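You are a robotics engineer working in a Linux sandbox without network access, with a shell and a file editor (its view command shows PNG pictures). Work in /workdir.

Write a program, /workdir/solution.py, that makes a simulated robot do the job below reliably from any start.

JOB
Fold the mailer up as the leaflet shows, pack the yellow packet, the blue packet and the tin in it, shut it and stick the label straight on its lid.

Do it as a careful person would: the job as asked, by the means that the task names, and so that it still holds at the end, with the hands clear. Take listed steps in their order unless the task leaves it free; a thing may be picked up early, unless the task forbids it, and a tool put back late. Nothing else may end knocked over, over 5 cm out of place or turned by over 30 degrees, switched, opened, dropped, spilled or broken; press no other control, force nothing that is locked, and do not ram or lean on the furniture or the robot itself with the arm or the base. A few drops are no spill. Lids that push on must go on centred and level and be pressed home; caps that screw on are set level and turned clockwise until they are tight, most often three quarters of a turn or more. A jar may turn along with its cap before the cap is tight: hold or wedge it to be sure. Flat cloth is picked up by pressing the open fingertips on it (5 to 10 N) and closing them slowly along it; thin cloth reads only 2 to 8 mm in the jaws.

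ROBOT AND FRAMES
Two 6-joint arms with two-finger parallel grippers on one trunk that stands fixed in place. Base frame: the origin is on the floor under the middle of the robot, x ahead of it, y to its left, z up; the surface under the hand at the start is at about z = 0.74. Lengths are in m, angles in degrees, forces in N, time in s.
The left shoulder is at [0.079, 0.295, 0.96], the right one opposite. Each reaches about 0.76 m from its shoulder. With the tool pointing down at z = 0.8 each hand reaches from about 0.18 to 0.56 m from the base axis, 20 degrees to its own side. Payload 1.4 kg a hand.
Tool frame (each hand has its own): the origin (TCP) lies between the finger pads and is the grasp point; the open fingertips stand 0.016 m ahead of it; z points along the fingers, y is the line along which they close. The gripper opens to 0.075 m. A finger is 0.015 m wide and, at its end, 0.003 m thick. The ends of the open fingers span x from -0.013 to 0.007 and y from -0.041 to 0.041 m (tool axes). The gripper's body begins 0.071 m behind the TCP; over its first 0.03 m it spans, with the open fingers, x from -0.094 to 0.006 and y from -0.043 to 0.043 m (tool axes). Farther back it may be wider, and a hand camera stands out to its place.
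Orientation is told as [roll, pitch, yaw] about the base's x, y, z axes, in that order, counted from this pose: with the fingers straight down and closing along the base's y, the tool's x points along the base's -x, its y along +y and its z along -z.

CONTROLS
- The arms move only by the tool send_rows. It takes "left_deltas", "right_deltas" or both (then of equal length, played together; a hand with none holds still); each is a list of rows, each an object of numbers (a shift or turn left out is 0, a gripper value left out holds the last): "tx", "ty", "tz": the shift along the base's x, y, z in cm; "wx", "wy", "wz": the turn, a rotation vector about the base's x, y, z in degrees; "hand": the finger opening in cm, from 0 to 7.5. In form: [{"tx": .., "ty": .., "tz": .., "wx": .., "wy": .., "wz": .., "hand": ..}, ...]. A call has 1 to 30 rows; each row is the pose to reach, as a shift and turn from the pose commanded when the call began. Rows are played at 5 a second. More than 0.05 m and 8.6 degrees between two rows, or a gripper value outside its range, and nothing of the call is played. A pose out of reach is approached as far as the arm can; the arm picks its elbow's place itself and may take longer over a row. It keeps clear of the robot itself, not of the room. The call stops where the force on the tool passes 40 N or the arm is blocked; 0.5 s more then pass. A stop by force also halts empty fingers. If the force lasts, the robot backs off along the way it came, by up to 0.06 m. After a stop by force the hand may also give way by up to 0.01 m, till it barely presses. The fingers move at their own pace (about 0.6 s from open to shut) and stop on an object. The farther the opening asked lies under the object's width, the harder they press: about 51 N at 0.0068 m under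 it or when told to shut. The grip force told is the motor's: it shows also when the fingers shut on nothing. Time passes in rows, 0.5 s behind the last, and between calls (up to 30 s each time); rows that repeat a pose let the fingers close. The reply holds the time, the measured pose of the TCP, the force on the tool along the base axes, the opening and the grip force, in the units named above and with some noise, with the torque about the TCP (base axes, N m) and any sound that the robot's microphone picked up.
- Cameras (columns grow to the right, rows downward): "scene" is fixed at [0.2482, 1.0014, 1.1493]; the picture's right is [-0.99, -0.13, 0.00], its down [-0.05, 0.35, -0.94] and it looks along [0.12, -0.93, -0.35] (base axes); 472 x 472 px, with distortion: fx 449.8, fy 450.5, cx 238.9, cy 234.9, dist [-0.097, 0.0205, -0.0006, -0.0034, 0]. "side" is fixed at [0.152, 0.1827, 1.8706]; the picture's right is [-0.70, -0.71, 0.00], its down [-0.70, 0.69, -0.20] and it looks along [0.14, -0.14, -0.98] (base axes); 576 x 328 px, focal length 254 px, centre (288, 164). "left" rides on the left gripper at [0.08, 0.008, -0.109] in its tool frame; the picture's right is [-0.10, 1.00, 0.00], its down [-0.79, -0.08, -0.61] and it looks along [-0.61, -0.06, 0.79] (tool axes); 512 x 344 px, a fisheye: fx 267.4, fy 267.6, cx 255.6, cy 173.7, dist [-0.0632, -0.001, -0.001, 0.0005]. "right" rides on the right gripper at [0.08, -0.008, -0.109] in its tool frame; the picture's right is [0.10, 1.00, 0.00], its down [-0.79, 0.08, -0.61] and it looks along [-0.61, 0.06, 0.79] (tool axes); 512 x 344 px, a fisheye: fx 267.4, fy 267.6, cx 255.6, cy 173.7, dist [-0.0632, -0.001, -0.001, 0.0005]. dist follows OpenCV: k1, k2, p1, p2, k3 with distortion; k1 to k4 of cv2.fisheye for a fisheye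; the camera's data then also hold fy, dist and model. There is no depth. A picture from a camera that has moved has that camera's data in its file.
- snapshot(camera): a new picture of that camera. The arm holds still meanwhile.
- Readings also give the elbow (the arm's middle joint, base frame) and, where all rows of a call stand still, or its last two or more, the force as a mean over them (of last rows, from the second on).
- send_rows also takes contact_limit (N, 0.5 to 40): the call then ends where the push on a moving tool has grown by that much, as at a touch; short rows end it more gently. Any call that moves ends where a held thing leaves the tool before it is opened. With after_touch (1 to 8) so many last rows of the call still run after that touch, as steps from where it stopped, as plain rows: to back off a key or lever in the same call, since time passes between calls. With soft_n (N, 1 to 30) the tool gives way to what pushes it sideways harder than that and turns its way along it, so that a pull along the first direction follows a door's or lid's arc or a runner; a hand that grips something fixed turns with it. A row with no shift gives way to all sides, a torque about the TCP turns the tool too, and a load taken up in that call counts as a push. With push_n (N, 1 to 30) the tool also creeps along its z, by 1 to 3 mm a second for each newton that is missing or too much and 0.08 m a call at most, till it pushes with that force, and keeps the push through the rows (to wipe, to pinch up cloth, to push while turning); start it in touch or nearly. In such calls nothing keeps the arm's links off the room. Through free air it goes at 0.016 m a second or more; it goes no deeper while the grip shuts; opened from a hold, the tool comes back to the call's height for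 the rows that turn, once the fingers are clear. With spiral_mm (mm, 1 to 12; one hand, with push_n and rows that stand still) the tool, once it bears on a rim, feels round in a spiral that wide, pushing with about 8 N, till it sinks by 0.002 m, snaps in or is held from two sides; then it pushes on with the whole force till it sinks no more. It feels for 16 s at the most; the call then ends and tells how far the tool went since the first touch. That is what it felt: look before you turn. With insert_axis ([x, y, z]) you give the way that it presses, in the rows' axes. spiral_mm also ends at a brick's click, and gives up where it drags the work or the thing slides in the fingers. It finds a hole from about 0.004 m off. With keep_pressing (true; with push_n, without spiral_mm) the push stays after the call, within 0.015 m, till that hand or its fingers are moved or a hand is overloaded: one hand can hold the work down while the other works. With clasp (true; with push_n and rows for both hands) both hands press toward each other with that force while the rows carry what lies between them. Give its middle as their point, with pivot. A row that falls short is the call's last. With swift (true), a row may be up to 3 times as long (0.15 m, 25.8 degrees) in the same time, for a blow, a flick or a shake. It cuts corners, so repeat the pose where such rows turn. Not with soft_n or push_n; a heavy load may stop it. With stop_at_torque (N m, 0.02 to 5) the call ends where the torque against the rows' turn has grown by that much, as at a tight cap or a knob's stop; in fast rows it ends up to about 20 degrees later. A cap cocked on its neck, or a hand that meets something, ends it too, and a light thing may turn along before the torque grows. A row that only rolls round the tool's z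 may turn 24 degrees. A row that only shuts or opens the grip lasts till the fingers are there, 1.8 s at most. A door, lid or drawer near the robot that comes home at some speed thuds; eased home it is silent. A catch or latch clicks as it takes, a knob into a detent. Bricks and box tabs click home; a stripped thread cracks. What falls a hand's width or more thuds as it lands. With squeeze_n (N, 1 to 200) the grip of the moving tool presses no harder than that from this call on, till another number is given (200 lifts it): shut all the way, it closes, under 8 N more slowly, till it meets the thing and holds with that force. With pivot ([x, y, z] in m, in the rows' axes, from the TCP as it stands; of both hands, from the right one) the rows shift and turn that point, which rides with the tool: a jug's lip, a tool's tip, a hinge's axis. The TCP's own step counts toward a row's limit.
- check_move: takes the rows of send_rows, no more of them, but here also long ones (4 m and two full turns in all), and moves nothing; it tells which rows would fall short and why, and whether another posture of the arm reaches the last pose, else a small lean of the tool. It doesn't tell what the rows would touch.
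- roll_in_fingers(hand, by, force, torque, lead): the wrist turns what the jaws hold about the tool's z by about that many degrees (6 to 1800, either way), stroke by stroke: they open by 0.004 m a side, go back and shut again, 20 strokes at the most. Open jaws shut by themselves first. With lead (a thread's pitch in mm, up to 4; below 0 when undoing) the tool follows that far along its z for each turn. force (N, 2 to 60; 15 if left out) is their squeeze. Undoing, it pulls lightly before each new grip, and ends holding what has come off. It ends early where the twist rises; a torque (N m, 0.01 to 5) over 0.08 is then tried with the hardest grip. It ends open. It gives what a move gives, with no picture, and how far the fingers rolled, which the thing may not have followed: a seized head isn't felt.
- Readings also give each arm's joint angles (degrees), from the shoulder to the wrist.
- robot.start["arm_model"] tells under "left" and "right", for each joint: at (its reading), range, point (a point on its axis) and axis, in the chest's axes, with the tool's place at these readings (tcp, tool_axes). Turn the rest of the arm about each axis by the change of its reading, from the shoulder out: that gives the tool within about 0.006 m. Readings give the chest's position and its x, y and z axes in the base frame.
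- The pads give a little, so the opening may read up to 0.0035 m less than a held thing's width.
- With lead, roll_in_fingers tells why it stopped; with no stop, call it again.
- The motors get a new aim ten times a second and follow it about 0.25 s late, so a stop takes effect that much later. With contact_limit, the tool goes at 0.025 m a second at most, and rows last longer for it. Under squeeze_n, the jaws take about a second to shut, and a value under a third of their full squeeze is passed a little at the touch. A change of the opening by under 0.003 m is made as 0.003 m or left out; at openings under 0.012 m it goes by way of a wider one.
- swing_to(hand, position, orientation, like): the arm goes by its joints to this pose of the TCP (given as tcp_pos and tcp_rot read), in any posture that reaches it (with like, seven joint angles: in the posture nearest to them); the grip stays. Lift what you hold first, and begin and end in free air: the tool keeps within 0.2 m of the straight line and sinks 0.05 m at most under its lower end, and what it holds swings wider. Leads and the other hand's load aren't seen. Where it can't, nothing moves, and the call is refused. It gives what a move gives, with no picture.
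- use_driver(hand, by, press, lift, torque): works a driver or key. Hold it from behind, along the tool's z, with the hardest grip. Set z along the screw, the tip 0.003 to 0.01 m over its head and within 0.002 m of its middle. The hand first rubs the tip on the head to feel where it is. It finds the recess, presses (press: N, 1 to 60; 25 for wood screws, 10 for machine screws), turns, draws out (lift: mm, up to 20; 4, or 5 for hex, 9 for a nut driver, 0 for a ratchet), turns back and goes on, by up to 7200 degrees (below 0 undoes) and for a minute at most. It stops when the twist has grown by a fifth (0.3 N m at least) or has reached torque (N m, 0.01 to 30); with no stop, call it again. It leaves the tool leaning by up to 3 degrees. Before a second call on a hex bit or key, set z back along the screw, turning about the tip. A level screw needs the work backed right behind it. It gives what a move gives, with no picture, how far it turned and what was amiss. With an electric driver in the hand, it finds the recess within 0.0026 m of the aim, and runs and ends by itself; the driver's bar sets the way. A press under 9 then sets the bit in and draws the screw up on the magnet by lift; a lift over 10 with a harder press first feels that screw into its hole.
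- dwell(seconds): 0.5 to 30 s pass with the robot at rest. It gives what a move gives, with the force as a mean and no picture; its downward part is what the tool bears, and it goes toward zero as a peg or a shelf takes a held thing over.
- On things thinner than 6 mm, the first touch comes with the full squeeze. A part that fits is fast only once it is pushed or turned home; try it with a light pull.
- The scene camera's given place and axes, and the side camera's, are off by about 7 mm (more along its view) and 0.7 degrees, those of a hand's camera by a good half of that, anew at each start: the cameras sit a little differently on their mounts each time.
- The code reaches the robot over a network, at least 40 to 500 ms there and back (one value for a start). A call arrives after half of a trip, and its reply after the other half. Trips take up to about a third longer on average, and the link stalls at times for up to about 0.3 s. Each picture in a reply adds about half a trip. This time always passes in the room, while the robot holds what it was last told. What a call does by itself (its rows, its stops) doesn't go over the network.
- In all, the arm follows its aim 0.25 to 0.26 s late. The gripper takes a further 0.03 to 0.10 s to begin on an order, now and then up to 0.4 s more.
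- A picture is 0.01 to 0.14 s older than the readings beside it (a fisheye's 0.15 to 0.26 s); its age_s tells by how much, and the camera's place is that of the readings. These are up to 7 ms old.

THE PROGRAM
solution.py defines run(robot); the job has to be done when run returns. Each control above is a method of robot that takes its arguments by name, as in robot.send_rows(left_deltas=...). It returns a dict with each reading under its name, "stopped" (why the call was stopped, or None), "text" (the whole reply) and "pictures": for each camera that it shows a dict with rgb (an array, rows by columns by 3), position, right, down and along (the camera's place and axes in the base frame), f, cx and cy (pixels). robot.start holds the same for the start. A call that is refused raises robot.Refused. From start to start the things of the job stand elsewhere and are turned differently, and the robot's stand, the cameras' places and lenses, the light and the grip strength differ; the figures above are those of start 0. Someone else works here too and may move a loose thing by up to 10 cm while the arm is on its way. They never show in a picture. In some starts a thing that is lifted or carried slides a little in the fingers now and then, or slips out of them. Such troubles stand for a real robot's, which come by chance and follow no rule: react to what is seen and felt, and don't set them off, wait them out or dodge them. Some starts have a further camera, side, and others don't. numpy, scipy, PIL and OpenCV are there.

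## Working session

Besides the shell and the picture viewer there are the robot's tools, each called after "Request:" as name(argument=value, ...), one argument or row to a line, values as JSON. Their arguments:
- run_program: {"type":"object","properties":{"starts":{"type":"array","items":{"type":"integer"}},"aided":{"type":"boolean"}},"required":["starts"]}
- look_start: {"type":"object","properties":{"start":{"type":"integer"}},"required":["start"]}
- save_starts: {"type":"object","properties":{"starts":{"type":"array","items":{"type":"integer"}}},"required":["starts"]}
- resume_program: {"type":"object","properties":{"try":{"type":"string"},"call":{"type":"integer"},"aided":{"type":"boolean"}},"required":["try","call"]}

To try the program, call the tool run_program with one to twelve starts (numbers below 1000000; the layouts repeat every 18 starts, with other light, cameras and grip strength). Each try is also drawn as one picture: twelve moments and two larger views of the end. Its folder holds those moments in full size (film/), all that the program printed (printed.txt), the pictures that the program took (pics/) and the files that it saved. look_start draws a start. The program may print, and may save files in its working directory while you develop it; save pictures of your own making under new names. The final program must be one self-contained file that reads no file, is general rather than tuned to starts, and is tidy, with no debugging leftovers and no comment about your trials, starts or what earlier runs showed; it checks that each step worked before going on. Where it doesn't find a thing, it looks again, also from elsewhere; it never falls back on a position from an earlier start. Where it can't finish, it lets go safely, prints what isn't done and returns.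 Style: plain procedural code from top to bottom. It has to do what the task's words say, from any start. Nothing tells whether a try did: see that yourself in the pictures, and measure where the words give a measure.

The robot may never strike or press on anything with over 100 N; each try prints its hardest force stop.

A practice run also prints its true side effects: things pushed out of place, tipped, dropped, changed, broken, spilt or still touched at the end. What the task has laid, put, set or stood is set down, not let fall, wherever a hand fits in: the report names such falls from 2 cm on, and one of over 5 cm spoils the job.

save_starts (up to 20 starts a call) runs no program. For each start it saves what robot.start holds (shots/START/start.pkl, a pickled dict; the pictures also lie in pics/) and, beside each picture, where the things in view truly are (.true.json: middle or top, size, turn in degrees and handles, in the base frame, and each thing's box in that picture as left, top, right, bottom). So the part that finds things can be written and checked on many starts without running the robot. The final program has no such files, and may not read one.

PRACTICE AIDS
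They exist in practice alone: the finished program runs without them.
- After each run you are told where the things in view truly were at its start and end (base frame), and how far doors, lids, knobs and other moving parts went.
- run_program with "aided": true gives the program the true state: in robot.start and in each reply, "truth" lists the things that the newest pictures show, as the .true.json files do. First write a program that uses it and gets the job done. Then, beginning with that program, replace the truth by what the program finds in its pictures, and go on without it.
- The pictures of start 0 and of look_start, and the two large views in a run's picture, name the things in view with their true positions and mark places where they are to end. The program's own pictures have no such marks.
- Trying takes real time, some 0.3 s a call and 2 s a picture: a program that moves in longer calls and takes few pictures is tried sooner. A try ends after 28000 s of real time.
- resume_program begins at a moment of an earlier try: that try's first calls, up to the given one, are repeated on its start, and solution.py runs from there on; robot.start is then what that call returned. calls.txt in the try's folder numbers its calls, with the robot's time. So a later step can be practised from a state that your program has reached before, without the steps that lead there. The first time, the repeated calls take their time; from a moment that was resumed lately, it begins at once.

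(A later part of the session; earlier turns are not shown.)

```bash
cd /workdir && cat src/e_lid.py src/g_run.py
```

```text
# ---------------------------------------------------------------- packing and shutting

def lean_lid():
    """Bend the lid back, out of the wrist's way, while the left hand holds its side wall."""
    use_tip("right")

    def place(angle, push=0):
        along, across = np.array([0, sind(angle), cosd(angle)]), np.array([0, cosd(angle), -sind(angle)])
        R = lean(135, np.interp(angle, (-12, 66), (70, 50)), 8)
        return at((45, 54, 74.5) + 75 * along - 4 * across, R), pushing(*(push * across))

    start = place(-25)[0]
    travel("right", shifted(start, pushing(0.05, -0.03, 0.01)), 0, rest=0)
    go("right", [start] + [place(a, 1.8) for a in (0, 20, 40, 64)], step=0.015)
    sh("right", "leant")  #DBG
    go("right", [place(40), place(10), shifted(start, pushing(0.1, -0.03, 0.01))], step=0.025, rest=0)
    go("right", at((210, -30, 200), lean(170, 45)))
    expect({"lid": -23})
    return S["angles"]["lid"] < -13


def lies_inside(name):
    """Whether the good shows inside the mailer, from above its left wall."""
    glide("left", at((-100, 0, 130), lean(0, 18)), OPEN)
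    top = [(x, y, 3 + (len(S["packed"]) + 1) * GOOD[2]) for x in range(-70, 71, 4) for y in range(-46, 47, 4)]
    share = colour_mask(look("left"), name, apply(S["box"], np.array(top) / 1000)).mean()
    print("#DBG inside", name, share)
    return share > 0.05


def pack_good(name):
    """Stack a good in the middle of the mailer; if it slides in the fingers on the way, put it down beside it."""
    def held(x, z):
        return good_grasp(S["box"] @ pose(p=np.array([x + 4, 4, z]) / 1000), tilt)

    _, tilt = pick_good([name])
    floor = 3 + len(S["packed"]) * GOOD[2]
    glide("left", held(-270, 35))
    find_mailer("lid")
    for path in ([held(-175, 35), held(-175, 92), held(0, 92)], [held(0, floor + 12)], []):
        slide = holds_good() and slide_in_fingers(name, tilt)
        if slide or not holds_good():
            break
        if path:
            go("left", path, step=0.025)
    if slide:
        go("left", [held(tip_place("left")[0], 92), held(-215 - slide, 92)], rest=0)
        set_down(held(-215 - slide, 0))
        S["goods"][name] = S["box"] @ pose(p=(-0.215, 0, 0))
    elif holds_good():
        set_down(held(0, floor))
    go("left", held(tip_place("left")[0] - 4, 92), rest=0)
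    packed = lies_inside(name)
    go("left", [held(-130, 92), held(-270, 70)], rest=0)
    sh("left", "packed")  #DBG
    if packed:
        S["packed"].append(name)
        del S["goods"][name]
    else:
        search_goods([name])
    return packed


def hold_wing():
    """The left hand takes the upright lid by its faces, reaching over the flat wing."""
    def grasp(y, back=0):
        R = lean(0, 54, 180)
        return at(np.array([-66, y, np.interp(y, (54, 80), (126, 120))]) - R[:, 2] * back, R)

    use_tip("left")
    start = on_panel("lid", 0, 183)[1] + 2
    travel("left", grasp(start, 90), OPEN, rest=0)
    go("left", grasp(start), step=0.02)
    sh("left", "round")  #DBG
    closing = zip(np.linspace(start, 54, 7)[1:], (60, 45, 30, 18, 10, 0))
    go("left", [(grasp(y), np.zeros(3), opening) for y, opening in closing], squeeze_n=200)
    sh("left", "gripped")  #DBG
    if holds_card("left"):
        go("left", (grasp(54), -4 * UP))
        return True
    let_go("left", OPEN, 90)
    find_mailer("lid")
    return False


def fold_tuck():
    """Push the tuck flap over, as hard as it takes, while the left hand holds the lid against the push."""
    use_tip("right")
    hold = S["aim"]["left"]

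    def place(angle, push=0):
        heading, tilt = (np.interp(angle, (-12, 70, 140), row) for row in ((182, 186, 174), (62, 52, 46)))
        along, across = np.array([0, -sind(angle), cosd(angle)]), np.array([0, cosd(angle), sind(angle)])
        hinge = (30, 54 - push * cosd(min(angle, 100)), 179)
        return at(hinge + 57 * along + 5 * across, lean(heading, tilt, -10)), pushing(*(-push * across))

    start = place(-20)[0]
    travel("right", shifted(start, pushing(0.075, -0.04, 0)), 0, rest=0)
    go("right", [shifted(start, pushing(0.065, 0, 0)), start], step=0.02, rest=0)
    push = 6.0
    for angle in (15, 35, 55, 75, 95, 117, 140):
        for _ in range(3):
            T, F = place(angle, push)
            move({"right": [(T, F)], "left": [(hold, pushing(0, 0.7 * push * cosd(angle), -3))]}, step=0.012)
            lag = (apply(T, TIP / 1000) - apply(true_pose("right"), TIP / 1000)) @ unit(F) * 1000
            sh("right", "tuck %d %.1f" % (angle, push))  #DBG
            push = np.clip(push + 0.2 * lag, 2, 7.5)
            if lag < 7:
                break
    away = [place(a) for a in (115, 90, 60)] + [shifted(place(60)[0], pushing(0.13, 0, 0))]
    move({"right": away, "left": [(hold, -4 * UP)]}, step=0.015, rest=0)
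    sh("right", "tucked")  #DBG
    expect({"tuck": 74})
    return S["angles"]["tuck"] > 62


# For a wing at -18, 80 and 162 degrees: the tool's heading, tilt and roll, and the fingertip's height.
WING_PUSH = ((3, 2, -42), (54, 62, 75), (5, 41, 80), (136, 126, 136))


def fold_wing(hand, give=0):
    """Turn a wing in, and on against the lid, which gives way by so many mm meanwhile."""
    sg = SIDE[hand]
    use_tip(hand)

    def place(angle, push=0):
        heading, tilt, roll, z = (np.interp(angle, (-18, 80, 162), row) for row in WING_PUSH)
        along, across = np.array([sg * cosd(angle), -sind(angle), 0]), np.array([sg * sind(angle), cosd(angle), 0])
        y = 54 + give * np.interp(angle, (-18, 20, 90, 140, 164), (0.3, -0.17, 0, 0.42, 1))
        R = lean(90 + sg * (90 + heading), tilt, roll * sg)
        return at((79.3 * sg, y, z) + 46 * along + 5 * across, R), pushing(*(-push * across))

    start = place(-22)[0]
    beside = [shifted(start, pushing(0.055 * sg, -0.04, 0.005)), shifted(start, pushing(0.045 * sg, 0, 0.005))]
    go(hand, beside + [start], 0, step=0.025, rest=0)
    go(hand, [place(a, 1.8) for a in (0, 25, 50, 80, 110, 140, 164)], step=0.012, rest=15)
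    sh(hand, "wing")  #DBG
    folded_in = is_resisted(hand)
    go(hand, [place(a) for a in (140, 110, 78)], step=0.012, rest=0)
    go(hand, shifted(place(78)[0], pushing(0.06 * sg, 0, 0)), rest=0)
    sh(hand, "winged")  #DBG
    expect({f"{hand} wing": 91, "lid": 0})
    return folded_in and S["angles"][f"{hand} wing"] > 60


def steady_front():
    """The right hand holds the front wall, low enough to stay under the tuck flap."""
    grasp = at((30, -55, 51), lean(180, 50))
    above = shifted(backed(grasp, 20), pushing(0, -0.008, 0.05))
    travel("right", above, 30, rest=0)
    go("right", grasp, step=0.02)
    go("right", grasp, 0)
    sh("right", "front")  #DBG
    if holds_card("right"):
        go("right", (grasp, -4 * UP))
        return True
    go("right", [(grasp, np.zeros(3), 30), above])
    locate()
    return False


def nod_lid():
    """The left hand bends the lid forward so that it stays upright."""
    hold = inv(S["box"]) @ S["aim"]["left"]
    nod = folded({"back": 90, "lid": 24})["lid"] @ inv(folded({"back": 90})["lid"])
    go("left", [(S["box"] @ between(np.eye(4), nod, share) @ hold, -4 * UP) for share in (0.5, 1, 0)], twist=4)


def follow_mailer(angles):
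    """Take the mailer's new place if it has slid."""
    known = S["box"]
    expect(angles)
    if gap(known, S["box"])[0] < 0.015:
        S["box"] = known


def lower_lid():
    """Pinch the tuck flap toward the lid, lead its edge in behind the front wall, and push the lid down."""
    start = S["angles"]["lid"] - 14
    use_tip("left")

    def place(angle, tilt, opening, load=1.0, lift=0):
        R = turn((1, 0, 0), tilt) @ lean(0, np.interp(angle, (0, 40), (34, 22)))
        along, across = np.array([0, -sind(angle), cosd(angle)]), np.array([0, cosd(angle), sind(angle)])
        point = (-10, 54, 74.5 + lift) + 75 * along + 1.5 * across
        return at(point, R, (0, opening / 2, 16)), pushing(*(-load * (1.5 * across + 2 * along))), opening

    def pressed(angle, tilt, opening, load):
        return place(angle, tilt, opening)[0], -load * UP, opening

    above = place(start, 6, 68, 0, 72)[0]
    go("left", [shifted(above, pushing(-0.12, 0, 0)), above], 68, rest=0)
    go("left", place(start, 3, 68, 0, 45), step=0.02, rest=0)
    go("left", place(start + 3, 0, 66, 0.3, 2), step=0.01)
    sh("left", "over")  #DBG
    for angle, tilt, opening in ((5, 0, 52), (22, 0, 45), (40, 19, 44), (52, 30, 44), (65, 38, 44), (66, 24, 44)):
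        if angle > start:
            go("left", place(angle, tilt, opening), step=0.01, twist=4)
            sh("left", "shut %d" % angle)  #DBG
            if width("left") > 56 and angle > 5:  # the flap's edge is wedged against the finger
                go("left", (S["aim"]["left"], np.zeros(3), OPEN))
                let_up("left", 75)
                find_mailer("lid", "tuck")
                return False
            if angle == 22:
                follow_mailer({"lid": 22, "tuck": 114})
    go("left", pressed(70, 8, 44, 3.2), step=0.01, twist=4)
    sh("left", "shut 70")  #DBG
    go("left", [pressed(70 + i, 8, 44 + 3 * i, 3.5) for i in range(1, 11)])
    sh("left", "shut 80")  #DBG
    go("left", [pressed(91, 6, 74, 3.5), pressed(91, 6, 74, 8)], step=0.005, rest=5)
    sh("left", "pressed")  #DBG
    went_down = tip_place("left")[2] < 80
    let_up("left", 60, 0.006)
    go("left", shifted(S["aim"]["left"], pushing(-0.06, 0, 0.04)))
    S["angles"].update(tuck=88, lid=50)
    if went_down:
        expect({"lid": 90})
    if S["angles"]["lid"] > 65:
        return True
    find_mailer("lid", "tuck")
    return False


def press_lid():
    """Press the lid home near its front edge."""
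    R, z = lean(0, 22), max(on_panel("lid", 0, 212)[2] + 4, 78)
    go("left", at((0, -30, z + 40), R), 0, rest=0)
    press("left", 0, -30, R, (0, 0, -2), z)
    go("left", [(at((0, -30, 77), R), -load * UP) for load in (4, 12)], step=0.004, rest=5)
    sh("left", "home")  #DBG
    went_down = tip_place("left")[2] < 82
    let_up("left", 60, 0.006)
    go("left", at((-70, -45, 170), R), OPEN)
    expect({"lid": 90})
    return went_down and S["angles"]["lid"] > 82


def pack():
    """The goods go in one after the other."""
    repeat(lean_lid, "the lid could not be bent back")
    let_go("left", 40, 70)
    go("left", at((-190, -20, 110), lean(0, 20)))
    checkpoint("lean")  #DBG
    for name in HUES:
        repeat(pack_good, f"the {name} slipped again and again", name, times=4)


def fold_flaps():
    """Fold the tuck flap and both wings in on the upright lid."""
    find_mailer("lid")
    repeat(hold_wing, "the lid could not be grasped")
    nod_lid()
    expect({"lid": 0})
    repeat(fold_tuck, "the tuck flap could not be folded")
    repeat(fold_wing, "the right wing could not be folded", "right")
    repeat(steady_front, "the front wall could not be grasped")
    let_go("left", 40, 105)
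    locate("lid")
    repeat(fold_wing, "the left wing could not be folded", "left", 24)
    go("right", S["aim"]["right"], 30)
    go("right", [shifted(backed(S["aim"]["right"], 30), UP * 0.04), shifted(S["aim"]["right"], pushing(0.13, 0, 0.05))])
    find_mailer("lid")


def shut():
    repeat(lower_lid, "the lid could not be tucked in")
    repeat(press_lid, "the lid does not go home")


# ---------------------------------------------------------------- the job

def withdraw(hand):
    """Set down a good that is held, let go, and take the hand up and out of the way."""
    S["aim"][hand] = true_pose(hand)
    if hand == "left" and holds_good() and S["grip"][hand] == 0:
        for _ in range(60):
            go(hand, shifted(S["aim"][hand], -0.004 * UP))
            if true_pose(hand)[2, 3] > S["aim"][hand][2, 3] + 0.005:
                break
    go(hand, S["aim"][hand], min(width(hand) + 20, OPEN))
    draw_back(hand, 80)
    glide(hand, shifted(parked(hand), UP * 0.05))


STEPS = (("finding the blank", calibrate),
         ("finding the goods and the label", set_out),
         ("making room", clear_goods),
         ("turning the blank", turn_blank),
         ("the front and back walls", fold_long_walls),
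         ("turning the mailer", face_robot),
         ("the side walls", fold_sides),
         ("packing", pack),
         ("the lid's flaps", fold_flaps),
         ("shutting", shut),
         ("the label", label_mailer))


def run(robot):
    """Do the steps in their order; where one cannot be done, let go and say what is left."""
    start_up(robot)
    for i, (_, step) in enumerate(STEPS):
        try:
            step()
            checkpoint(step.__name__)  #DBG
        except (Failed, robot.Refused, ValueError) as trouble:
            print(f"Stopped because {trouble}. Not done: {', '.join(name for name, _ in STEPS[i:])}.")
            for hand in HANDS:
                with suppress(Failed, robot.Refused, ValueError):
                    withdraw(hand)
            return
    print("The mailer is folded, packed, shut and labelled.")
```

```bash
cd /workdir && cat src/dbg.py tmp/exp_full.py; cat tools/final.py
```

```text
import pickle
np.set_printoptions(precision=4, suppress=True, linewidth=200)
MUTE=[]
def force(hand):
    return np.array(S["reply"].get(hand + "_mean force", S["reply"][hand + "_ft_force"]))
def angles(t=None):
    t=t or S['reply'].get('truth') or []
    t=[x for x in t if not(abs(x.get('now',0)-90)<2.6 and ('wall' in x['name'] or 'ear' in x['name']))]
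    m=[x for x in t if x['name']=='mailer']
    return ' '.join(f"{''.join(w[0] for w in x['name'].split()[1:]) if x['name']!='mailer lid' else 'lid'}={x['now']:.0f}" for x in t if abs(x.get('now',0))>2.5 and not any(k in x['name'] for k in MUTE))+(" |%.0f %.0f %.0f %.0f t%.0f"%(*np.array(m[0]['centre'])*1000,m[0]['yaw'],m[0]['tilt']) if m else '')
def sh(h,tag=''):
    pt=S['tip'][h]*1000
    f=lambda T:apply(inv(S['box'])@T,np.array(pt)/1000)*1000
    j=lambda v,n=0:','.join('%.*f'%(n,x) for x in v)
    print(tag,h[0],'t%.0f'%S['reply']['clock'],j(f(true_pose(h))),'e',j(f(true_pose(h))-f(S['aim'][h])),'F',j(force(h)@S['box'][:3,:3]),'w%.1f'%width(h),angles())
def dump():
    print('STATE',repr({k:{h:np.round(S[k][h],6).tolist() for h in HANDS} for k in ('offset','mount','slack','sent','aim')}|{'box':np.round(S['box'],6).tolist()}))
import base64, zlib
class Counter:
    def __init__(s,r,n=0): s.r=r; s.n=n; s.start=r.start; s.Refused=r.Refused
    def __getattr__(s,k):
        f=getattr(s.r,k)
        def g(**kw):
            s.n+=1; o=f(**kw)
            for l in o.get('text','').splitlines():
                if l and not l.startswith(('left_','right_','clock','chest','truth','right joints','left joints','stops so far','taken','picture','scene','left:','right:')): print('!!',l[:170])
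            if 'truth' in o: S['truth']=o['truth']; S['truths']=S.get('truths',[])[-3:]+[o['truth']]
            return o
        return g
def checkpoint(name):
    if name in('calibrate','turn_blank') and S.get('truth') is not None:
        B=tbox() if name=='turn_blank' else S.get('t0')
        if B is not None: S['tcorr']=S['box']@inv(B)
    st={k:v for k,v in S.items() if k not in ('robot',)}; st['calls']=S['robot'].n
    st['reply']={k:v for k,v in S['reply'].items() if k!='pictures'}
    pickle.dump(st,open(f'ck_{name}.pkl','wb')); print('CK',name,S['robot'].n)
def restore(robot):
    S.clear(); S.update(pickle.loads(zlib.decompress(base64.b64decode(CKPT)))); S['robot']=Counter(robot,S['calls'])
    S.setdefault('clicks',0); S.setdefault('adrift',set()); S.setdefault('grip',{h:float(np.clip(round(width(h)),0,75)) for h in HANDS}); S.setdefault('push',{h:np.zeros(3) for h in HANDS}); S.setdefault('tip',{h:np.array([0,0,.016]) for h in HANDS})

def FB(*f): return S['box'][:3,:3]@np.array(f,float)
def tip(h): return apply(inv(S['box'])@true_pose(h),S['tip'][h])*1000
def tbox():
    m=[x for x in S.get('truth') or [] if x['name']=='mailer']
    return on_table(*m[0]['centre'][:2],m[0]['yaw']) if m else None
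def sync():
    if 'tcorr' not in S: S['tcorr']=S['box']@inv(tbox())
    if tbox() is not None: S['box']=S['tcorr']@tbox()
def ang(n): return [x['now'] for x in S.get('truth') or [] if x['name']=='mailer '+n]
def fest(h):
    """force at the tip from the joints' deflection, box frame"""
    q=ik(h,read_pose(h))[0]; qc=ik(h,S['sent'][h])[0]; J=jacobian(h,q,apply(read_pose(h),S['tip'][h]))[:,:3]
    w=1/(LAG*STIFFNESS); return np.linalg.lstsq(J*w[:,None],(qc-q)*STIFFNESS*w,rcond=None)[0]@S['box'][:3,:3]
def both(paths,grips=None,**o): return move({h:joint_path(h,S['aim'][h],T) for h,T in paths.items()},grips,**o)
def A(): return angles().split('|')[0]
def cen(n):
    r=[x['centre'] for x in S['truth'] if x['name']=='mailer '+n]
    return np.array(r[0]) if r else np.full(3,np.nan)
def guard(mm=25):
    m=[x for x in S['truth'] if x['name']=='mailer']; b=S['box']; sync()
    if m and (m[0]['tilt']>6 or gap(b,S['box'])[0]>mm/1000): raise Failed('box moved')
def tnames(): return {x['name']:x for x in S.get('truth') or []}
def dbg_place(name,place):
    c=[x for x in S.get('truth') or [] if x['name']==name.split()[-1]]
    if not c: print('see',name,np.round(flat(place),3)); return
    t=min(c,key=lambda x:np.hypot(*(place[:2,3]-x['centre'][:2]))); T=S.get('tcorr',np.eye(4))@on_table(*t['centre'][:2],t['yaw']); d=flat(inv(T)@place)
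    print('see',name,np.round(flat(place),3),'err %.0f,%.0f,%.1f'%(d[0]*1000,d[1]*1000,wrap(2*d[2])/2))
TN={'front':'front wall','back':'back wall','tuck':'tuck flap','lid':'lid'}|{f'{h} {a}':f'{h} {b}' for h in HANDS for a,b in (('front ear','front ear'),('back ear','back ear'),('wing','lid wing'),('outer','outer wall'),('top','wall top'),('inner','inner wall'))}
def seen(views,unsure,state,doubt,share):
    import time
    tr={}
    for t in S.get('truths',[])[-len(views):]: tr.update({x['name']:x for x in t})
    S['nloc']=S.get('nloc',0)+1; m=tr.get('mailer') or tr.get('mailer inside'); e=''
    if m:
        d=flat(inv(S.get('tcorr',np.eye(4))@on_table(*m['centre'][:2],m['yaw']))@on_table(*state[:3])); e='err %.1f,%.1f,%.1f t%s'%(d[0]*1000,d[1]*1000,d[2],m.get('tilt'))
    mv=flat(inv(S['box'])@on_table(*state[:3]))
    print('LOC',S['nloc'],'t%.0f'%S['reply']['clock'],'share %.2f doubt %.1f moved %.0f,%.0f,%.0f'%(share,doubt[:2].max()*1000,mv[0]*1000,mv[1]*1000,mv[2]),e,' '.join('%s %.0f(%.0f)/%.0f'%(n,state[3+HINGES.index(n)],doubt[3+HINGES.index(n)],tr.get('mailer '+TN[n],{}).get('now',np.nan)) for n in unsure))
    pickle.dump(dict(views=[{k:v for k,v in w.items() if k not in('light','tint','pink','evidence')} for w in views],white=S['white'],box=S['box'],angles=dict(S['angles']),unsure=unsure,truth=tr,tcorr=S.get('tcorr'),state=state),open('loc%02d.pkl'%S['nloc'],'wb'))
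    if 0:
        state=state.copy(); bad=[]
        if np.hypot(*d[:2])>.006 or abs(d[2])>3 or share<.55 or doubt[:2].max()>.003: state[:3]=flat(S['tcorr']@on_table(*m['centre'][:2],m['yaw'])); bad.append('pose'); share=1; doubt=doubt*0
        for i,n in enumerate(HINGES):
            t=tr.get('mailer '+TN[n],{}).get('now')
            if t is not None and n in unsure and abs(t-state[3+i])>10: state[3+i]=t; bad.append(n)
        off=['%s %.0f/%.0f'%(n,S['angles'].get(n,0),tr['mailer '+TN[n]]['now']) for n in HINGES if n not in unsure and 'mailer '+TN[n] in tr and abs(tr['mailer '+TN[n]]['now']-S['angles'].get(n,0))>8]
        if bad or off: print('   SUBST',bad,'OFF',off)
        if m.get('tilt',0)>20: raise Failed('tipped')
    return state,doubt,share
def lab(tag):
    look('right'); t=[x for x in S.get('truth') or [] if x['name']=='label']; B=tbox()
    print('label',tag,'t%.0f w%.2f'%(S['reply']['clock'],width('right')),' '.join(f"{x['centre']} {np.round(apply(inv(B),x['centre'])*1000) if B is not None else ''} yaw {x['yaw']}/{flat(B)[2] if B is not None else 0:.0f} tilt {x['tilt']} {x['foot_top_z']}" for x in t))

def dbg_rows(rows):
    for h,r in rows.items():
        m,T=min(((spare(h,x[0]),x[0]) for x in r),key=lambda a:a[0])
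        if m<0: print('LIMIT',h,'%.0f'%m,np.round(np.degrees(ik(h,T)[0])))
def s2(h,t):
    a=[ang(h+' '+n)[0] if ang(h+' '+n) else np.nan for n in('outer wall','wall top','inner wall')]; c=np.cumsum(a); m=tnames().get('mailer')
    e=tip_place(h)-apply(inv(S['box'])@S['aim'][h],S['tip'][h])*1000
    print(t,'t%.0f w%.1f'%(S['reply']['clock'],width(h)),*a,'X%.1f z%.1f'%(90.8+cosd(c)@[73.08,6.6,73.9],1.5+sind(c)@[73.08,6.6,73.9]),'F%.0f,%.0f,%.0f'%tuple(force(h)@S['box'][:3,:3]),'e%.0f,%.0f,%.0f'%tuple(e),'|%.0f %.0f %.0f t%.0f'%(*np.array(m['centre'][:2])*1000,m['yaw'],m['tilt']) if m else '')
import builtins
def print(*a,**k):
    if __import__('os').environ.get('DRY'): return builtins.print(*a,**k)
    with open('log.txt','a') as f: builtins.print(*a,file=f,**k)
def guarded(f):
    import traceback
    try: f()
    except Exception as e: print(traceback.format_exc()[-700:]); builtins.print('FAILED',repr(e)[:150],'t',S['reply']['clock'])
def lab2(tag):
    t=[x for x in S.get('truth') or [] if x['name']=='label']; F=S['feeder']; R=inv(F)@true_pose('right'); w=width('right'); sg=np.sign(R[1,1])
    n,f=(apply(R,(0,k*sg*w/2000,.016))*1000 for k in(-1,1))
    if t and 'l0' not in S: S['l0']=on_table(*t[0]['centre'][:2],t[0]['yaw'])
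    print(tag,'t%.0f w%.1f near %.0f,%.1f,%.1f far %.0f,%.0f'%(S['reply']['clock'],w,*n,*f[1:]),*(['lab',np.round(apply(inv(S['l0']),t[0]['centre'])*1000-[0,0,75]),t[0]['yaw'],t[0]['tilt'],np.round(np.array(t[0]['foot_top_z'])*1000-815)] if t else []))
def lab3(tag,way):
    look('right'); t=[x for x in S.get('truth') or [] if x['name']=='label']; B=tbox()
    if B is None or not t: return
    if tag=='laid': S['b0']=B
    R=inv(lid_frame(S['box']))@true_pose('right'); w=width('right'); sg=np.sign(R[1,1])
    n,f=(apply(R,(0,k*sg*w/2000,.016))*1000 for k in(-1,1))
    print('L3',tag,'w%.0f near %.0f,%.0f far %.0f,%.0f box %.0f lab %.0f,%.0f'%(w,*n[1:],*f[1:],(inv(S.get('b0',B))@B)[1,3]*1000,*(apply(inv(B),t[0]['centre'])*1000)[1:]))
def stages():
    for _,f in STEPS[4:]: f()
_run,_start_up=run,start_up
def start_up(robot):
    _start_up(robot); S['truth']=robot.start.get('truth'); S['t0']=tbox()
def run(robot):
    guarded(lambda:_run(Counter(robot)))
    builtins.print([l for l in open('log.txt').read().splitlines() if l.startswith(('Stopped','The mailer'))],'t',S['reply']['clock'])
#!/usr/bin/env python3
"""final.py [out] : src/[a-z]_*.py without #DBG lines -> clean solution"""
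import sys,glob,ast,builtins,re
s=''.join(open(f).read() for f in sorted(glob.glob('/workdir/src/?_*.py')))
s=''.join(l for l in s.splitlines(True) if '#DBG' not in l)
out=sys.argv[1] if len(sys.argv)>1 else '/workdir/solution.py'
tree=ast.parse(s); open(out,'w').write(s)
stored={n.id for n in ast.walk(tree) if isinstance(n,ast.Name) and isinstance(n.ctx,ast.Store)}|{n.name for n in ast.walk(tree) if isinstance(n,(ast.FunctionDef,ast.ClassDef))}|{a.arg for a in ast.walk(tree) if isinstance(a,ast.arg)}|{(a.asname or a.name) for a in ast.walk(tree) if isinstance(a,ast.alias)}|{n.name for n in ast.walk(tree) if isinstance(n,ast.ExceptHandler)}
loaded={n.id for n in ast.walk(tree) if isinstance(n,ast.Name) and isinstance(n.ctx,ast.Load)}
print('undefined',loaded-stored-set(dir(builtins)))
print('unused',stored-loaded-{'run','_'})
for f in ast.walk(tree):
    if isinstance(f,ast.FunctionDef):
        st={n.id for n in ast.walk(f) if isinstance(n,ast.Name) and isinstance(n.ctx,ast.Store)}|{a.arg for a in ast.walk(f) if isinstance(a,ast.arg)}
        ld={n.id for n in ast.walk(f) if isinstance(n,ast.Name) and isinstance(n.ctx,ast.Load)}
        if st-ld-{'_'}: print('unused local',f.name,st-ld-{'_'})
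L=s.splitlines(); print(len(L),'lines; >120:',sum(len(l)>120 for l in L),'max',max(map(len,L)))
print('no docstring:',[f.name for f in tree.body if isinstance(f,ast.FunctionDef) and not ast.get_docstring(f) and f.end_lineno-f.lineno>6])
```

```bash
cd /workdir && for r in runs/0{72,80,84,91,93,94,98}_start*; do echo -n "$(basename $r) "; grep "^off t" $r/log.txt | awk '{printf "%s/%s/%s %s %s | ", $4,$5,$6,$8,$NF}'; echo; done; sed -n 118,175p runs/098_start270/log.txt | cut -c1-200
```

```text
072_start142 89.6/91.2/88.3 z0.6 t0 | 89.6/89.6/89.8 z0.8 t0 | near/-3,29.2,109.4/far lab 128.] | 
072_start143 89.6/89.8/89.7 z0.8 t0 | 89.6/89.4/90.0 z0.8 t0 | near/-3,31.0,108.8/far lab 129.] | 
072_start147 89.6/91.4/88.1 z0.6 t0 | 89.6/89.2/90.2 z0.8 t0 | near/-3,33.3,110.7/far lab 131.] | 
072_start150 89.6/90.9/88.6 z0.6 t0 | 89.6/89.1/90.4 z0.8 t0 | near/-4,29.2,110.1/far lab 129.] | 
072_start151 89.6/89.8/89.6 z0.8 t0 | 89.6/89.6/89.9 z0.8 t0 | near/-1,32.5,112.5/far lab 136.] | 
072_start152 89.6/90.4/89.1 z0.7 t0 | 89.6/89.8/89.7 z0.8 t0 | near/-3,33.7,107.0/far lab 123.] | 
072_start153 
072_start154 89.6/90.2/89.3 z0.7 t0 | 89.6/89.6/89.9 z0.8 t0 | near/-2,30.8,107.3/far lab 133.] | 
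072_start155 89.6/89.9/89.6 z0.7 t0 | 89.6/89.4/90.1 z0.8 t0 | near/0,32.0,107.9/far lab 136.] | 
072_start156 89.6/90.6/88.8 z0.7 t0 | 89.6/89.4/90.0 z0.8 t0 | near/-2,29.5,108.4/far lab 128.] | 
080_start162 89.6/90.4/89.0 z0.7 t0 | 89.6/87.7/91.7 z1.0 t0 | near/-4,31.2,108.5/far lab 126.] | 
080_start163 89.6/91.1/88.3 z0.6 t0 | 89.6/88.6/90.8 z0.9 t0 | near/-2,29.3,108.8/far lab 125.] | 
080_start164 89.6/90.5/88.9 z0.7 t0 | 89.6/89.4/90.0 z0.8 t0 | near/-2,30.4,107.3/far lab 127.] | 
080_start166 89.6/90.6/88.8 z0.7 t0 | 89.6/88.9/90.5 z0.9 t0 | near/1,32.7,110.2/far lab 126.] | 
080_start167 89.9/69.4/109.4 z3.0 t0 | 89.6/92.0/88.0 z0.5 t0 | 89.6/89.2/90.3 z0.8 t0 | near/-3,32.0,107.4/far lab 127.] | 
080_start169 89.6/90.1/89.4 z0.7 t0 | 89.6/88.7/90.7 z0.9 t0 | near/-3,32.2,109.6/far lab 135.] | 
080_start171 89.6/91.1/88.3 z0.6 t0 | 89.6/89.2/90.2 z0.8 t0 | near/-4,30.9,106.8/far lab 127.] | 
080_start174 89.6/90.1/89.3 z0.7 t0 | 89.6/89.2/90.2 z0.8 t0 | near/-2,28.9,108.6/far lab 123.] | 
080_start175 89.6/89.8/89.6 z0.8 t0 | 89.6/89.7/89.8 z0.8 t0 | near/-2,30.7,109.3/far lab 128.] | 
080_start176 89.6/90.3/89.2 z0.7 t0 | 89.6/89.3/90.1 z0.8 t0 | near/-3,30.7,108.7/far lab 128.] | 
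080_start177 89.9/69.4/109.3 z3.0 t0 | 89.6/92.5/86.9 z0.4 t0 | 89.6/89.0/90.4 z0.9 t0 | near/-6,29.3,107.3/far lab 129.] | 
080_start189 89.6/90.2/89.2 z0.7 t0 | 89.6/89.6/89.8 z0.8 t0 | near/-3,29.3,108.4/far lab 128.] | 
084_start201 89.6/90.5/88.9 z0.7 t0 | 89.6/88.1/91.4 z1.0 t0 | near/-4,32.4,109.4/far lab 127.] | 
084_start204 89.6/91.0/88.5 z0.6 t0 | 89.6/89.5/90.0 z0.8 t0 | near/-2,29.4,109.1/far lab 129.] | 
084_start205 89.7/92.4/87.0 z0.4 t0 | 89.6/89.9/89.5 z0.7 t0 | near/-2,31.1,109.9/far lab 135.] | 
084_start206 6.2/107.8/67.1 z14.0 t0 | 0.0/86.4/91.7 z10.5 t0 | 9.5/67.0/52.4 z77.5 t0 | 9.8/66.8/52.1 z78.0 t0 | 10.1/66.6/51.9 z78.5 t0 | 
084_start208 89.6/90.6/88.9 z0.7 t0 | 89.6/89.6/89.8 z0.8 t0 | near/-3,30.5,107.1/far lab 2.] | near/-3,52.3,107.8/far lab 125.] | 
084_start209 89.6/90.4/89.1 z0.7 t0 | 89.6/89.3/90.1 z0.8 t0 | near/-1,31.8,108.2/far lab 133.] | 
084_start214 89.6/90.1/89.4 z0.7 t0 | 89.6/88.9/90.5 z0.9 t0 | near/-2,29.0,107.4/far lab 123.] | 
084_start215 89.6/89.6/89.9 z0.8 t0 | 89.6/88.4/91.0 z0.9 t0 | near/-3,32.6,105.8/far lab 123.] | 
084_start219 89.6/90.6/88.9 z0.7 t0 | 89.6/89.7/89.8 z0.8 t0 | near/-2,33.5,109.3/far lab 123.] | 
084_start224 89.7/69.7/107.1 z3.1 t0 | 89.6/92.8/86.7 z0.4 t0 | 89.6/89.6/89.9 z0.8 t0 | near/-4,32.1,108.2/far lab 128.] | 
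084_start227 89.3/77.4/93.2 z3.3 t0 | 89.6/93.1/86.4 z0.4 t0 | 89.6/90.6/88.8 z0.7 t0 | near/3,27.9,101.2/far lab 133.] | 
084_start232 89.6/89.8/89.7 z0.8 t0 | 89.6/89.9/89.5 z0.7 t0 | near/-2,29.3,109.1/far lab 129.] | 
091_start243 89.6/89.8/89.6 z0.8 t0 | 89.6/90.0/89.4 z0.7 t0 | near/-3,30.6,107.6/far lab 125.] | 
091_start254 89.6/90.8/88.6 z0.6 t0 | 89.6/88.9/90.5 z0.9 t0 | near/-2,29.7,109.2/far lab 132.] | 
091_start255 89.9/69.5/109.3 z3.0 t0 | 89.6/92.9/86.5 z0.4 t0 | 89.6/89.7/89.7 z0.8 t0 | near/-2,32.5,109.3/far lab 126.] | 
091_start256 89.6/91.3/88.1 z0.6 t0 | 89.6/89.1/90.3 z0.8 t0 | near/-2,29.9,109.1/far lab 0.] | near/-2,50.0,108.9/far lab 126.] | 
091_start258 89.6/90.8/88.7 z0.6 t0 | 89.6/89.9/89.6 z0.7 t0 | near/-2,28.3,109.9/far lab 125.] | 
091_start261 89.6/90.2/89.2 z0.7 t0 | 89.6/90.3/89.1 z0.7 t0 | near/-4,31.3,106.8/far lab 125.] | 
091_start262 89.6/90.9/88.5 z0.6 t0 | 89.6/89.5/90.0 z0.8 t0 | near/-2,33.2,107.2/far lab 0.] | near/-4,48.5,106.4/far lab 127.] | 
091_start263 89.6/90.6/88.9 z0.7 t0 | 89.6/90.0/89.4 z0.7 t0 | near/-2,31.8,107.6/far lab 125.] | 
091_start266 89.6/90.8/88.7 z0.6 t0 | 89.6/89.2/90.2 z0.8 t0 | near/-3,30.6,109.3/far lab 126.] | 
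091_start267 89.6/90.2/89.2 z0.7 t0 | 89.6/89.3/90.1 z0.8 t0 | near/-5,31.5,107.7/far lab 127.] | 
091_start268 89.6/90.3/89.1 z0.7 t0 | 89.6/89.6/89.9 z0.8 t0 | near/-3,29.1,109.3/far lab 127.] | 
091_start269 89.6/90.1/89.4 z0.7 t0 | 89.6/86.1/93.4 z1.2 t0 | near/-1,29.6,107.1/far lab 124.] | 
093_start204 89.6/90.6/88.9 z0.7 t0 | 89.6/89.1/90.3 z0.8 t0 | near/-3,24.3,108.3/far lab 125.] | 
093_start267 89.6/91.0/88.4 z0.6 t0 | 89.6/89.0/90.5 z0.8 t0 | near/-3,27.7,107.6/far lab 125.] | 
093_start270 89.6/90.1/89.3 z0.7 t0 | 89.6/89.4/90.1 z0.8 t0 | near/-2,25.3,107.1/far lab 121.] | 
093_start271 89.6/90.3/89.2 z0.7 t0 | 89.6/88.7/90.7 z0.9 t0 | near/-3,22.9,108.0/far lab 123.] | 
093_start275 89.8/69.7/107.5 z3.1 t0 | 89.6/92.9/86.6 z0.4 t0 | 89.6/90.0/89.4 z0.7 t0 | near/-3,27.5,110.0/far lab 127.] | 
093_start277 89.6/89.9/89.6 z0.7 t0 | 89.6/89.2/90.3 z0.8 t0 | near/-2,26.1,110.1/far lab 125.] | 
093_start278 89.6/89.9/89.5 z0.7 t0 | 89.6/89.5/89.9 z0.8 t0 | near/-3,27.4,107.8/far lab 125.] | 
093_start280 89.6/90.1/89.3 z0.7 t0 | 89.6/89.5/89.9 z0.8 t0 | near/-1,25.2,108.6/far lab 125.] | 
093_start282 89.6/90.0/89.4 z0.7 t0 | 89.6/89.1/90.3 z0.8 t0 | 
093_start283 89.6/90.1/89.3 z0.7 t0 | 89.6/89.4/90.1 z0.8 t0 | 
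094_start284 89.6/89.2/90.2 z0.8 t0 | 89.6/89.3/90.2 z0.8 t0 | near/-1,24.1,107.7/far lab 125.] | 
094_start285 89.6/90.4/89.1 z0.7 t0 | 89.6/89.3/90.2 z0.8 t0 | near/-3,26.4,106.6/far lab 127.] | 
094_start286 89.6/89.2/90.3 z0.8 t0 | 89.6/88.9/90.5 z0.9 t0 | near/-2,24.3,107.4/far lab 129.] | 
094_start287 89.6/90.9/88.5 z0.6 t0 | 89.6/89.9/89.5 z0.7 t0 | near/-2,27.1,106.0/far lab 125.] | 
094_start288 89.6/90.1/89.3 z0.7 t0 | 89.6/89.2/90.3 z0.8 t0 | near/-2,24.2,108.1/far lab 124.] | 
094_start289 89.6/89.7/89.8 z0.8 t0 | 89.6/89.5/89.9 z0.8 t0 | near/-3,24.9,109.6/far lab 126.] | 
094_start292 89.1/75.8/91.5 z4.5 t0 | 89.6/92.9/86.6 z0.4 t0 | 89.6/88.4/91.1 z0.9 t0 | near/-1,25.8,109.8/far lab 127.] | 
094_start293 89.6/90.2/89.2 z0.7 t0 | 89.6/89.4/90.1 z0.8 t0 | near/-3,26.9,108.3/far lab 124.] | 
094_start295 89.6/90.2/89.3 z0.7 t0 | 89.6/89.2/90.2 z0.8 t0 | near/1,26.9,111.2/far lab 126.] | 
094_start297 89.6/90.4/89.0 z0.7 t0 | 89.6/89.8/89.6 z0.8 t0 | near/-4,24.9,107.2/far lab 128.] | 
094_start298 89.6/90.0/89.5 z0.7 t0 | 89.6/89.7/89.7 z0.8 t0 | near/-3,26.2,106.4/far lab 125.] | 
094_start299 
098_start270 89.6/90.5/88.9 z0.7 t0 | 89.7/80.5/98.8 z1.8 t3 | near/-5,23.9,106.6/far lab 124.] | 
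098_start286 89.6/89.8/89.7 z0.8 t0 | 89.6/89.2/90.2 z0.8 t0 | near/-4,25.1,106.8/far lab 122.] | 
098_start299 89.6/90.5/88.9 z0.7 t0 | 89.6/89.4/90.0 z0.8 t0 | near/-2,25.9,106.9/far lab 125.] | 
098_start301 89.6/90.1/89.3 z0.7 t0 | 89.6/89.3/90.2 z0.8 t0 | near/-3,26.3,108.4/far lab 127.] | 
098_start305 89.6/90.1/89.3 z0.7 t0 | 89.6/89.0/90.5 z0.8 t0 | near/-3,26.8,107.1/far lab 125.] | 
098_start308 89.6/91.1/88.3 z0.6 t0 | 89.6/88.9/90.5 z0.9 t0 | near/-2,21.3,107.7/far lab 125.] | 
098_start309 89.6/90.7/88.8 z0.7 t0 | 89.6/88.9/90.6 z0.9 t0 | near/-2,27.3,107.0/far lab 124.] | 
098_start312 89.6/90.8/88.7 z0.6 t0 | 89.6/89.2/90.2 z0.8 t0 | near/-3,24.5,107.9/far lab 125.] | 
098_start314 89.6/90.7/88.7 z0.7 t0 | 89.6/89.4/90.0 z0.8 t0 | near/-1,27.3,108.1/far lab 125.] | 
098_start317 89.6/90.0/89.4 z0.7 t0 | 89.6/89.3/90.2 z0.8 t0 | near/-1,26.3,106.5/far lab 127.] | 
carried r t480 24,-55,38 e -0,3,-1 F -2,1,2 w2.3  |429 128 742 -87 t0
LOC 20 t481 share 0.89 doubt 0.9 moved -3,-1,-0 err -2.6,-4.7,0.2 t0 front 88(1)/90 back 89(1)/89
ear l t489 -103,-26,29 e -1,-4,-1 F -2,-2,1 w0.0 lfe=64 |429 126 742 -87 t0
ear l t491 -69,-24,33 e 0,-0,-0 F -1,-0,1 w0.0 lfe=133 |429 126 742 -87 t0
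ear l t492 -61,-34,33 e -1,-2,-1 F -0,-1,1 w0.0 lfe=155 |429 126 742 -87 t0
ear l t495 -58,-39,33 e -1,-3,-1 F -2,2,-1 w0.0 lfe=166 |429 126 742 -87 t0
#DBG ahead 2.7
ears l t498 -171,-25,44 e 0,-3,-1 F 2,-1,2 w0.0 lfe=93 |429 126 742 -87 t0
LOC 21 t503 share 0.86 doubt 0.9 moved 1,3,0 err -1.6,-1.7,0.6 t0 front 89(1)/nan back 88(1)/nan
lid r t511 61,60,158 e -1,2,0 F 0,-0,0 w2.3 lfe=93 |431 126 742 -87 t0
LOC 22 t513 share 0.89 doubt 1.0 moved -0,3,0 err -2.0,-0.8,1.0 t0 back 89(0)/nan lid 2(1)/1
#DBG lean -3.29201615090372
ear l t522 -103,22,46 e -2,1,-1 F -1,1,-2 w0.0 lbe=73 lfe=93 |429 126 742 -86 t0
ear l t524 -69,24,49 e -0,0,-0 F -1,-0,-1 w0.0 lbe=129 lfe=93 |430 126 742 -86 t0
ear l t526 -58,33,51 e 1,1,2 F -1,-2,1 w0.0 lbe=154 lfe=93 |430 126 742 -86 t0
ear l t529 -55,39,53 e 2,3,4 F -0,-2,1 w0.0 lbe=165 lfe=93 |431 126 742 -86 t0
#DBG ahead 3.9
ears l t532 -172,22,62 e -1,0,-0 F 1,0,-2 w0.0 lfe=93 |431 126 742 -86 t0
LOC 23 t532 share 0.87 doubt 1.0 moved -1,1,0 err -2.7,-0.3,0.5 t0 
CK lears 313
tilted r t540 80,45,137 e 17,-5,-21 F -0,1,-0 w2.3  |428 109 759 -89 t11
under l t544 -207,-23,64 e -2,1,-2 F -2,1,-0 w0.0 liw=12 lwt=13 low=20 |428 112 752 -87 t6
LOC 24 t544 share 0.58 doubt 1.8 moved 4,-6,-1 err -12.3,-2.8,0.7 t6 left outer 25(1)/20
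#DBG lean 1.3669442621307937
rising l t547 -110,-24,124 e 2,0,0 F -2,2,-0 w0.0 liw=6 low=77 lfe=93 |429 112 750 -86 t5
raised l t548 -80,-23,125 e 2,1,-0 F -1,2,-0 w0.0 liw=7 lfe=93 |429 112 750 -86 t5
rolled l t558 -79,3,27 e 1,-9,-3 F -0,-1,2 w30.0 liw=62 |431 120 749 -89 t5
LOC 25 t558 share 0.69 doubt 1.3 moved 2,4,-1 err -2.6,-2.6,1.8 t5 
CK lrolled 332
pinched t562 w8.7 90.3 69.4 110.7 X84.7 z3.0 F-2,-4,5 e-1,-3,-1 |443 120 -90 t3
LOC 26 t562 share 0.70 doubt 1.1 moved 2,12,-1 err -0.8,-2.1,1.9 t3 
!! heard: click, click
eased t565 w10.3 90.3 79.6 100.7 X84.7 z1.8 F-3,-7,8 e-1,-4,3 |452 120 -91 t3
press 10 t567 w9.9 90.3 79.6 100.6 X84.6 z1.8 F-2,-3,10 e-1,-3,-3 |452 121 -91 t3
press 18 t569 w9.9 90.3 79.8 100.4 X84.6 z1.8 F-1,-2,16 e0,-4,-4 |452 121 -91 t3
press 18 t571 w20.1 90.1 80.3 99.1 X83.5 z1.8 F-1,-2,16 e3,-4,-5 |452 122 -92 t3
press 23 t573 w20.1 89.9 80.3 99.1 X83.5 z1.8 F-1,-3,22 e3,-4,-5 |452 122 -92 t3
off t575 w23.9 89.7 80.5 98.8 X83.4 z1.8 F0,-1,1 e2,-1,-2 |452 122 -92 t3
LOC 27 t580 share 0.91 doubt 1.0 moved -5,10,-4 err -1.6,-0.9,0.1 t0 lid 5(1)/1
side l t584 -90,3,45 e -3,-2,0 F 0,-0,2 w8.7 lwt=81 liw=99 |451 126 742 -93 t0
LOC 28 t586 share 0.78 doubt 1.1 moved -5,1,-0 err -1.3,-1.2,0.4 t0 lid 4(1)/0
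CK fold_sides 356
leant r t595 43,118,113 e -2,-2,3 F 1,-4,2 w0.0 lwt=81 liw=99 lid=-53 bw=85 |420 100 741 -81 t0
LOC 29 t600 share 0.81 doubt 1.2 moved 1,2,1 err 0.2,-0.0,-0.5 t0 lid -25(1)/-25
CK lean 366
see yellow packet [ 0.305  0.541 75.256] err -12,-6,-0.3
see blue packet [ 0.463  0.526 74.745] err 10,8,-0.8
see tin [ 0.385  0.54  74.407] err 10,5,-0.1
picked l t619 -462,-54,5 e -1,-2,-1 F 0,-0,0 w44.5 rwt=86 riw=94 lid=-25 |419 100 741 -81 t0
LOC 30 t628 share 0.81 doubt 1.5 moved -3,-2,1 err -2.9,-1.7,0.1 t0 lid -24(2)/nan
#DBG slide yellow packet 853 [-65.  57.]
#DBG slide yellow packet 823 [-65.  55.]
#DBG slide yellow packet 470 [-35.  55.]
set l t637 4,3,7 e -0,-1,-2 F -0,0,6 w44.5 liw=98 riw=94 |419 100 741 -81 t0
#DBG inside yellow packet 0.13194444444444445
packed l t644 -268,4,74 e -2,-0,-1 F -0,2,-0 w74.9 lwt=81 rwt=86 liw=98 |422 101 741 -83 t0
see blue packet [ 0.467  0.527 75.466] err 11,4,-0.1
see tin [ 0.385  0.541 75.579] err 11,5,1.0
```

```bash
cd /workdir && cat runs/098_start270/printed.txt | head -50; ls runs/098_start270/film; tail -5 runs/098_start270/calls.txt | cut -c1-300
```

```text
['The mailer is folded, packed, shut and labelled.'] t 1001.4
00_0s.png
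01_88s.png
02_185s.png
03_295s.png
04_442s.png
05_514s.png
06_587s.png
07_709s.png
08_809s.png
09_843s.png
10_924s.png
11_1002s.png
603 996.6 s snapshot
604 1001.4 s send_rows
605 1001.5 s snapshot
606 1001.6 s snapshot
607 1001.8 s snapshot
```

```bash
cd /workdir && for r in runs/0{94,98}_start* runs/091_start269; do echo "$(basename $r) $(grep -h "^press 23" $r/log.txt | awk '{printf "%s %s %s %s| ", $6,$10,$11,$NF}') $(grep -h -A1 '^pinched' $r/log.txt | grep LOC | awk '{printf "%s ", $9}')"; done; grep -B3 -A12 "^CK lrolled" runs/091_start269/log.txt | cut -c1-150
```

```text
094_start284 89.3 F1,-0,19 e-8,1,-3 t0| 89.2 F-0,-1,19 e4,-4,-4 t0|  -1,-7,-1 1,1,-1 
094_start285 90.6 F2,-4,23 e-5,-6,-3 t0| 89.3 F-0,-0,19 e4,-3,-5 t0|  -4,3,1 8,2,-1 
094_start286 88.8 F0,-2,19 e-5,-5,-7 t0| 89.0 F-1,-2,21 e5,-2,-4 t0|  -4,2,1 6,0,-0 
094_start287 91.0 F-0,-2,23 e-3,-7,-4 t0| 89.9 F-0,-2,21 e4,-5,-4 t0|  -3,3,1 4,-1,-0 
094_start288 89.2 F-0,-2,20 e-6,-6,-6 t0| 89.2 F-0,-1,19 e5,-3,-5 t0|  -5,2,1 4,2,0 
094_start289 89.7 F1,-2,22 e-4,-5,-4 t0| 89.4 F-1,-2,22 e5,-3,-3 t0|  -7,6,1 4,2,-0 
094_start292 77.1 F1,-2,22 e-3,-5,-3 t0| 93.1 F1,-3,21 e-5,-1,-5 t0| 88.1 F0,-0,16 e5,-1,-5 t0|  -3,3,1 -0,3,0 5,1,-0 
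094_start293 90.3 F2,-3,22 e-4,-7,-5 t0| 89.4 F-1,-3,25 e4,-4,-3 t0|  -6,4,1 7,1,-0 
094_start295 90.3 F1,-3,21 e-5,-6,-7 t0| 89.3 F-1,-1,18 e5,-2,-5 t0|  -5,3,1 7,1,-0 
094_start297 90.5 F2,-3,23 e-3,-5,-4 t0| 89.8 F-0,-1,21 e5,-3,-2 t0|  3,2,1 4,0,-0 
094_start298 90.0 F1,-2,22 e-4,-5,-3 t0| 89.7 F-0,-2,21 e3,-2,-3 t0|  -4,2,1 6,2,-0 
094_start299  
098_start270 90.6 F1,-3,23 e-5,-7,-6 t0| 80.3 F-1,-3,22 e3,-4,-5 t3|  -3,2,1 2,12,-1 
098_start286 89.7 F0,-2,19 e-5,-7,-7 t0| 89.2 F-1,-2,21 e5,-2,-4 t0|  -7,4,1 7,1,-0 
098_start299 90.7 F1,-3,23 e-3,-6,-5 t0| 89.4 F-1,-2,21 e6,-3,-4 t0|  3,3,1 6,1,-0 
098_start301 90.3 F1,-3,22 e-5,-6,-6 t0| 89.4 F-1,-1,19 e6,-3,-4 t0|  -8,3,1 0,2,-0 
098_start305 90.2 F1,-3,24 e-4,-5,-4 t0| 89.0 F-1,-2,21 e5,-4,-4 t0|  -4,2,1 4,2,-0 
098_start308 91.2 F1,-4,24 e-4,-8,-4 t0| 89.0 F-1,-1,21 e4,-4,-4 t0|  -3,3,2 1,1,-0 
098_start309 90.7 F0,-3,22 e-4,-6,-2 t0| 88.9 F-1,-2,19 e6,-4,-5 t0|  -4,4,1 1,2,-0 
098_start312 90.9 F1,-3,23 e-3,-7,-4 t0| 89.2 F-0,-2,20 e4,-4,-4 t0|  -6,4,2 4,2,-1 
098_start314 90.8 F0,-2,24 e-4,-6,-5 t0| 89.3 F-1,-2,22 e6,-3,-3 t0|  -2,3,1 7,3,-0 
098_start317 90.0 F1,-3,22 e-4,-5,-5 t0| 89.3 F0,-2,22 e4,-3,-3 t0|  -10,2,1 4,2,0 
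091_start269 90.2 F2,-3,22 e-4,-8,-4 t0| 85.8 F1,-1,17 e4,-2,-4 t0|  -6,4,2 7,1,-0 
raised l t606 -81,-24,126 e 1,0,1 F -2,2,0 w0.0 liw=6 lwt=7 lfe=93 |412 110 742 -89 t0
rolled l t617 -79,1,23 e 2,-11,-7 F 1,-2,2 w30.0 liw=60 lwt=99 |412 110 742 -89 t0
LOC 27 t617 share 0.86 doubt 1.0 moved -1,3,0 err 0.2,1.1,1.2 t0 
CK lrolled 324
pinched t621 w8.4 90.0 68.6 111.4 X84.7 z3.1 F2,0,2 e-0,-1,-0 |415 109 -89 t0
LOC 28 t621 share 0.81 doubt 1.1 moved 7,1,-0 err 5.8,-0.7,1.0 t0 
!! heard: click, click
eased t625 w9.4 89.8 80.4 99.9 X84.7 z1.8 F-1,-5,7 e-0,-1,4 |416 109 -89 t0
press 10 t627 w9.4 89.8 80.9 99.3 X84.5 z1.7 F-1,-2,9 e1,-1,-2 |416 109 -89 t0
press 18 t629 w9.4 89.8 81.0 99.3 X84.7 z1.7 F-1,-1,13 e2,-2,-3 |416 109 -89 t0
press 18 t631 w20.4 89.7 83.0 96.9 X84.1 z1.5 F-0,-1,13 e5,-1,-3 |416 109 -89 t0
press 23 t633 w20.2 89.6 85.8 93.7 X83.6 z1.2 F1,-1,17 e4,-2,-4 |416 109 -89 t0
off t636 w24.2 89.6 86.1 93.4 X83.6 z1.2 F-0,0,-1 e1,2,-1 |416 109 -89 t0
LOC 29 t641 share 0.84 doubt 1.0 moved -3,1,-0 err 2.8,-1.0,0.7 t0 lid 2(1)/1
side l t647 -87,4,46 e 1,-1,1 F -0,1,3 w8.9 lwt=86 liw=94 |415 106 742 -89 t0
LOC 30 t648 share 0.70 doubt 1.2 moved -4,1,-0 err -0.2,-1.5,0.4 t0 lid 4(1)/1
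```

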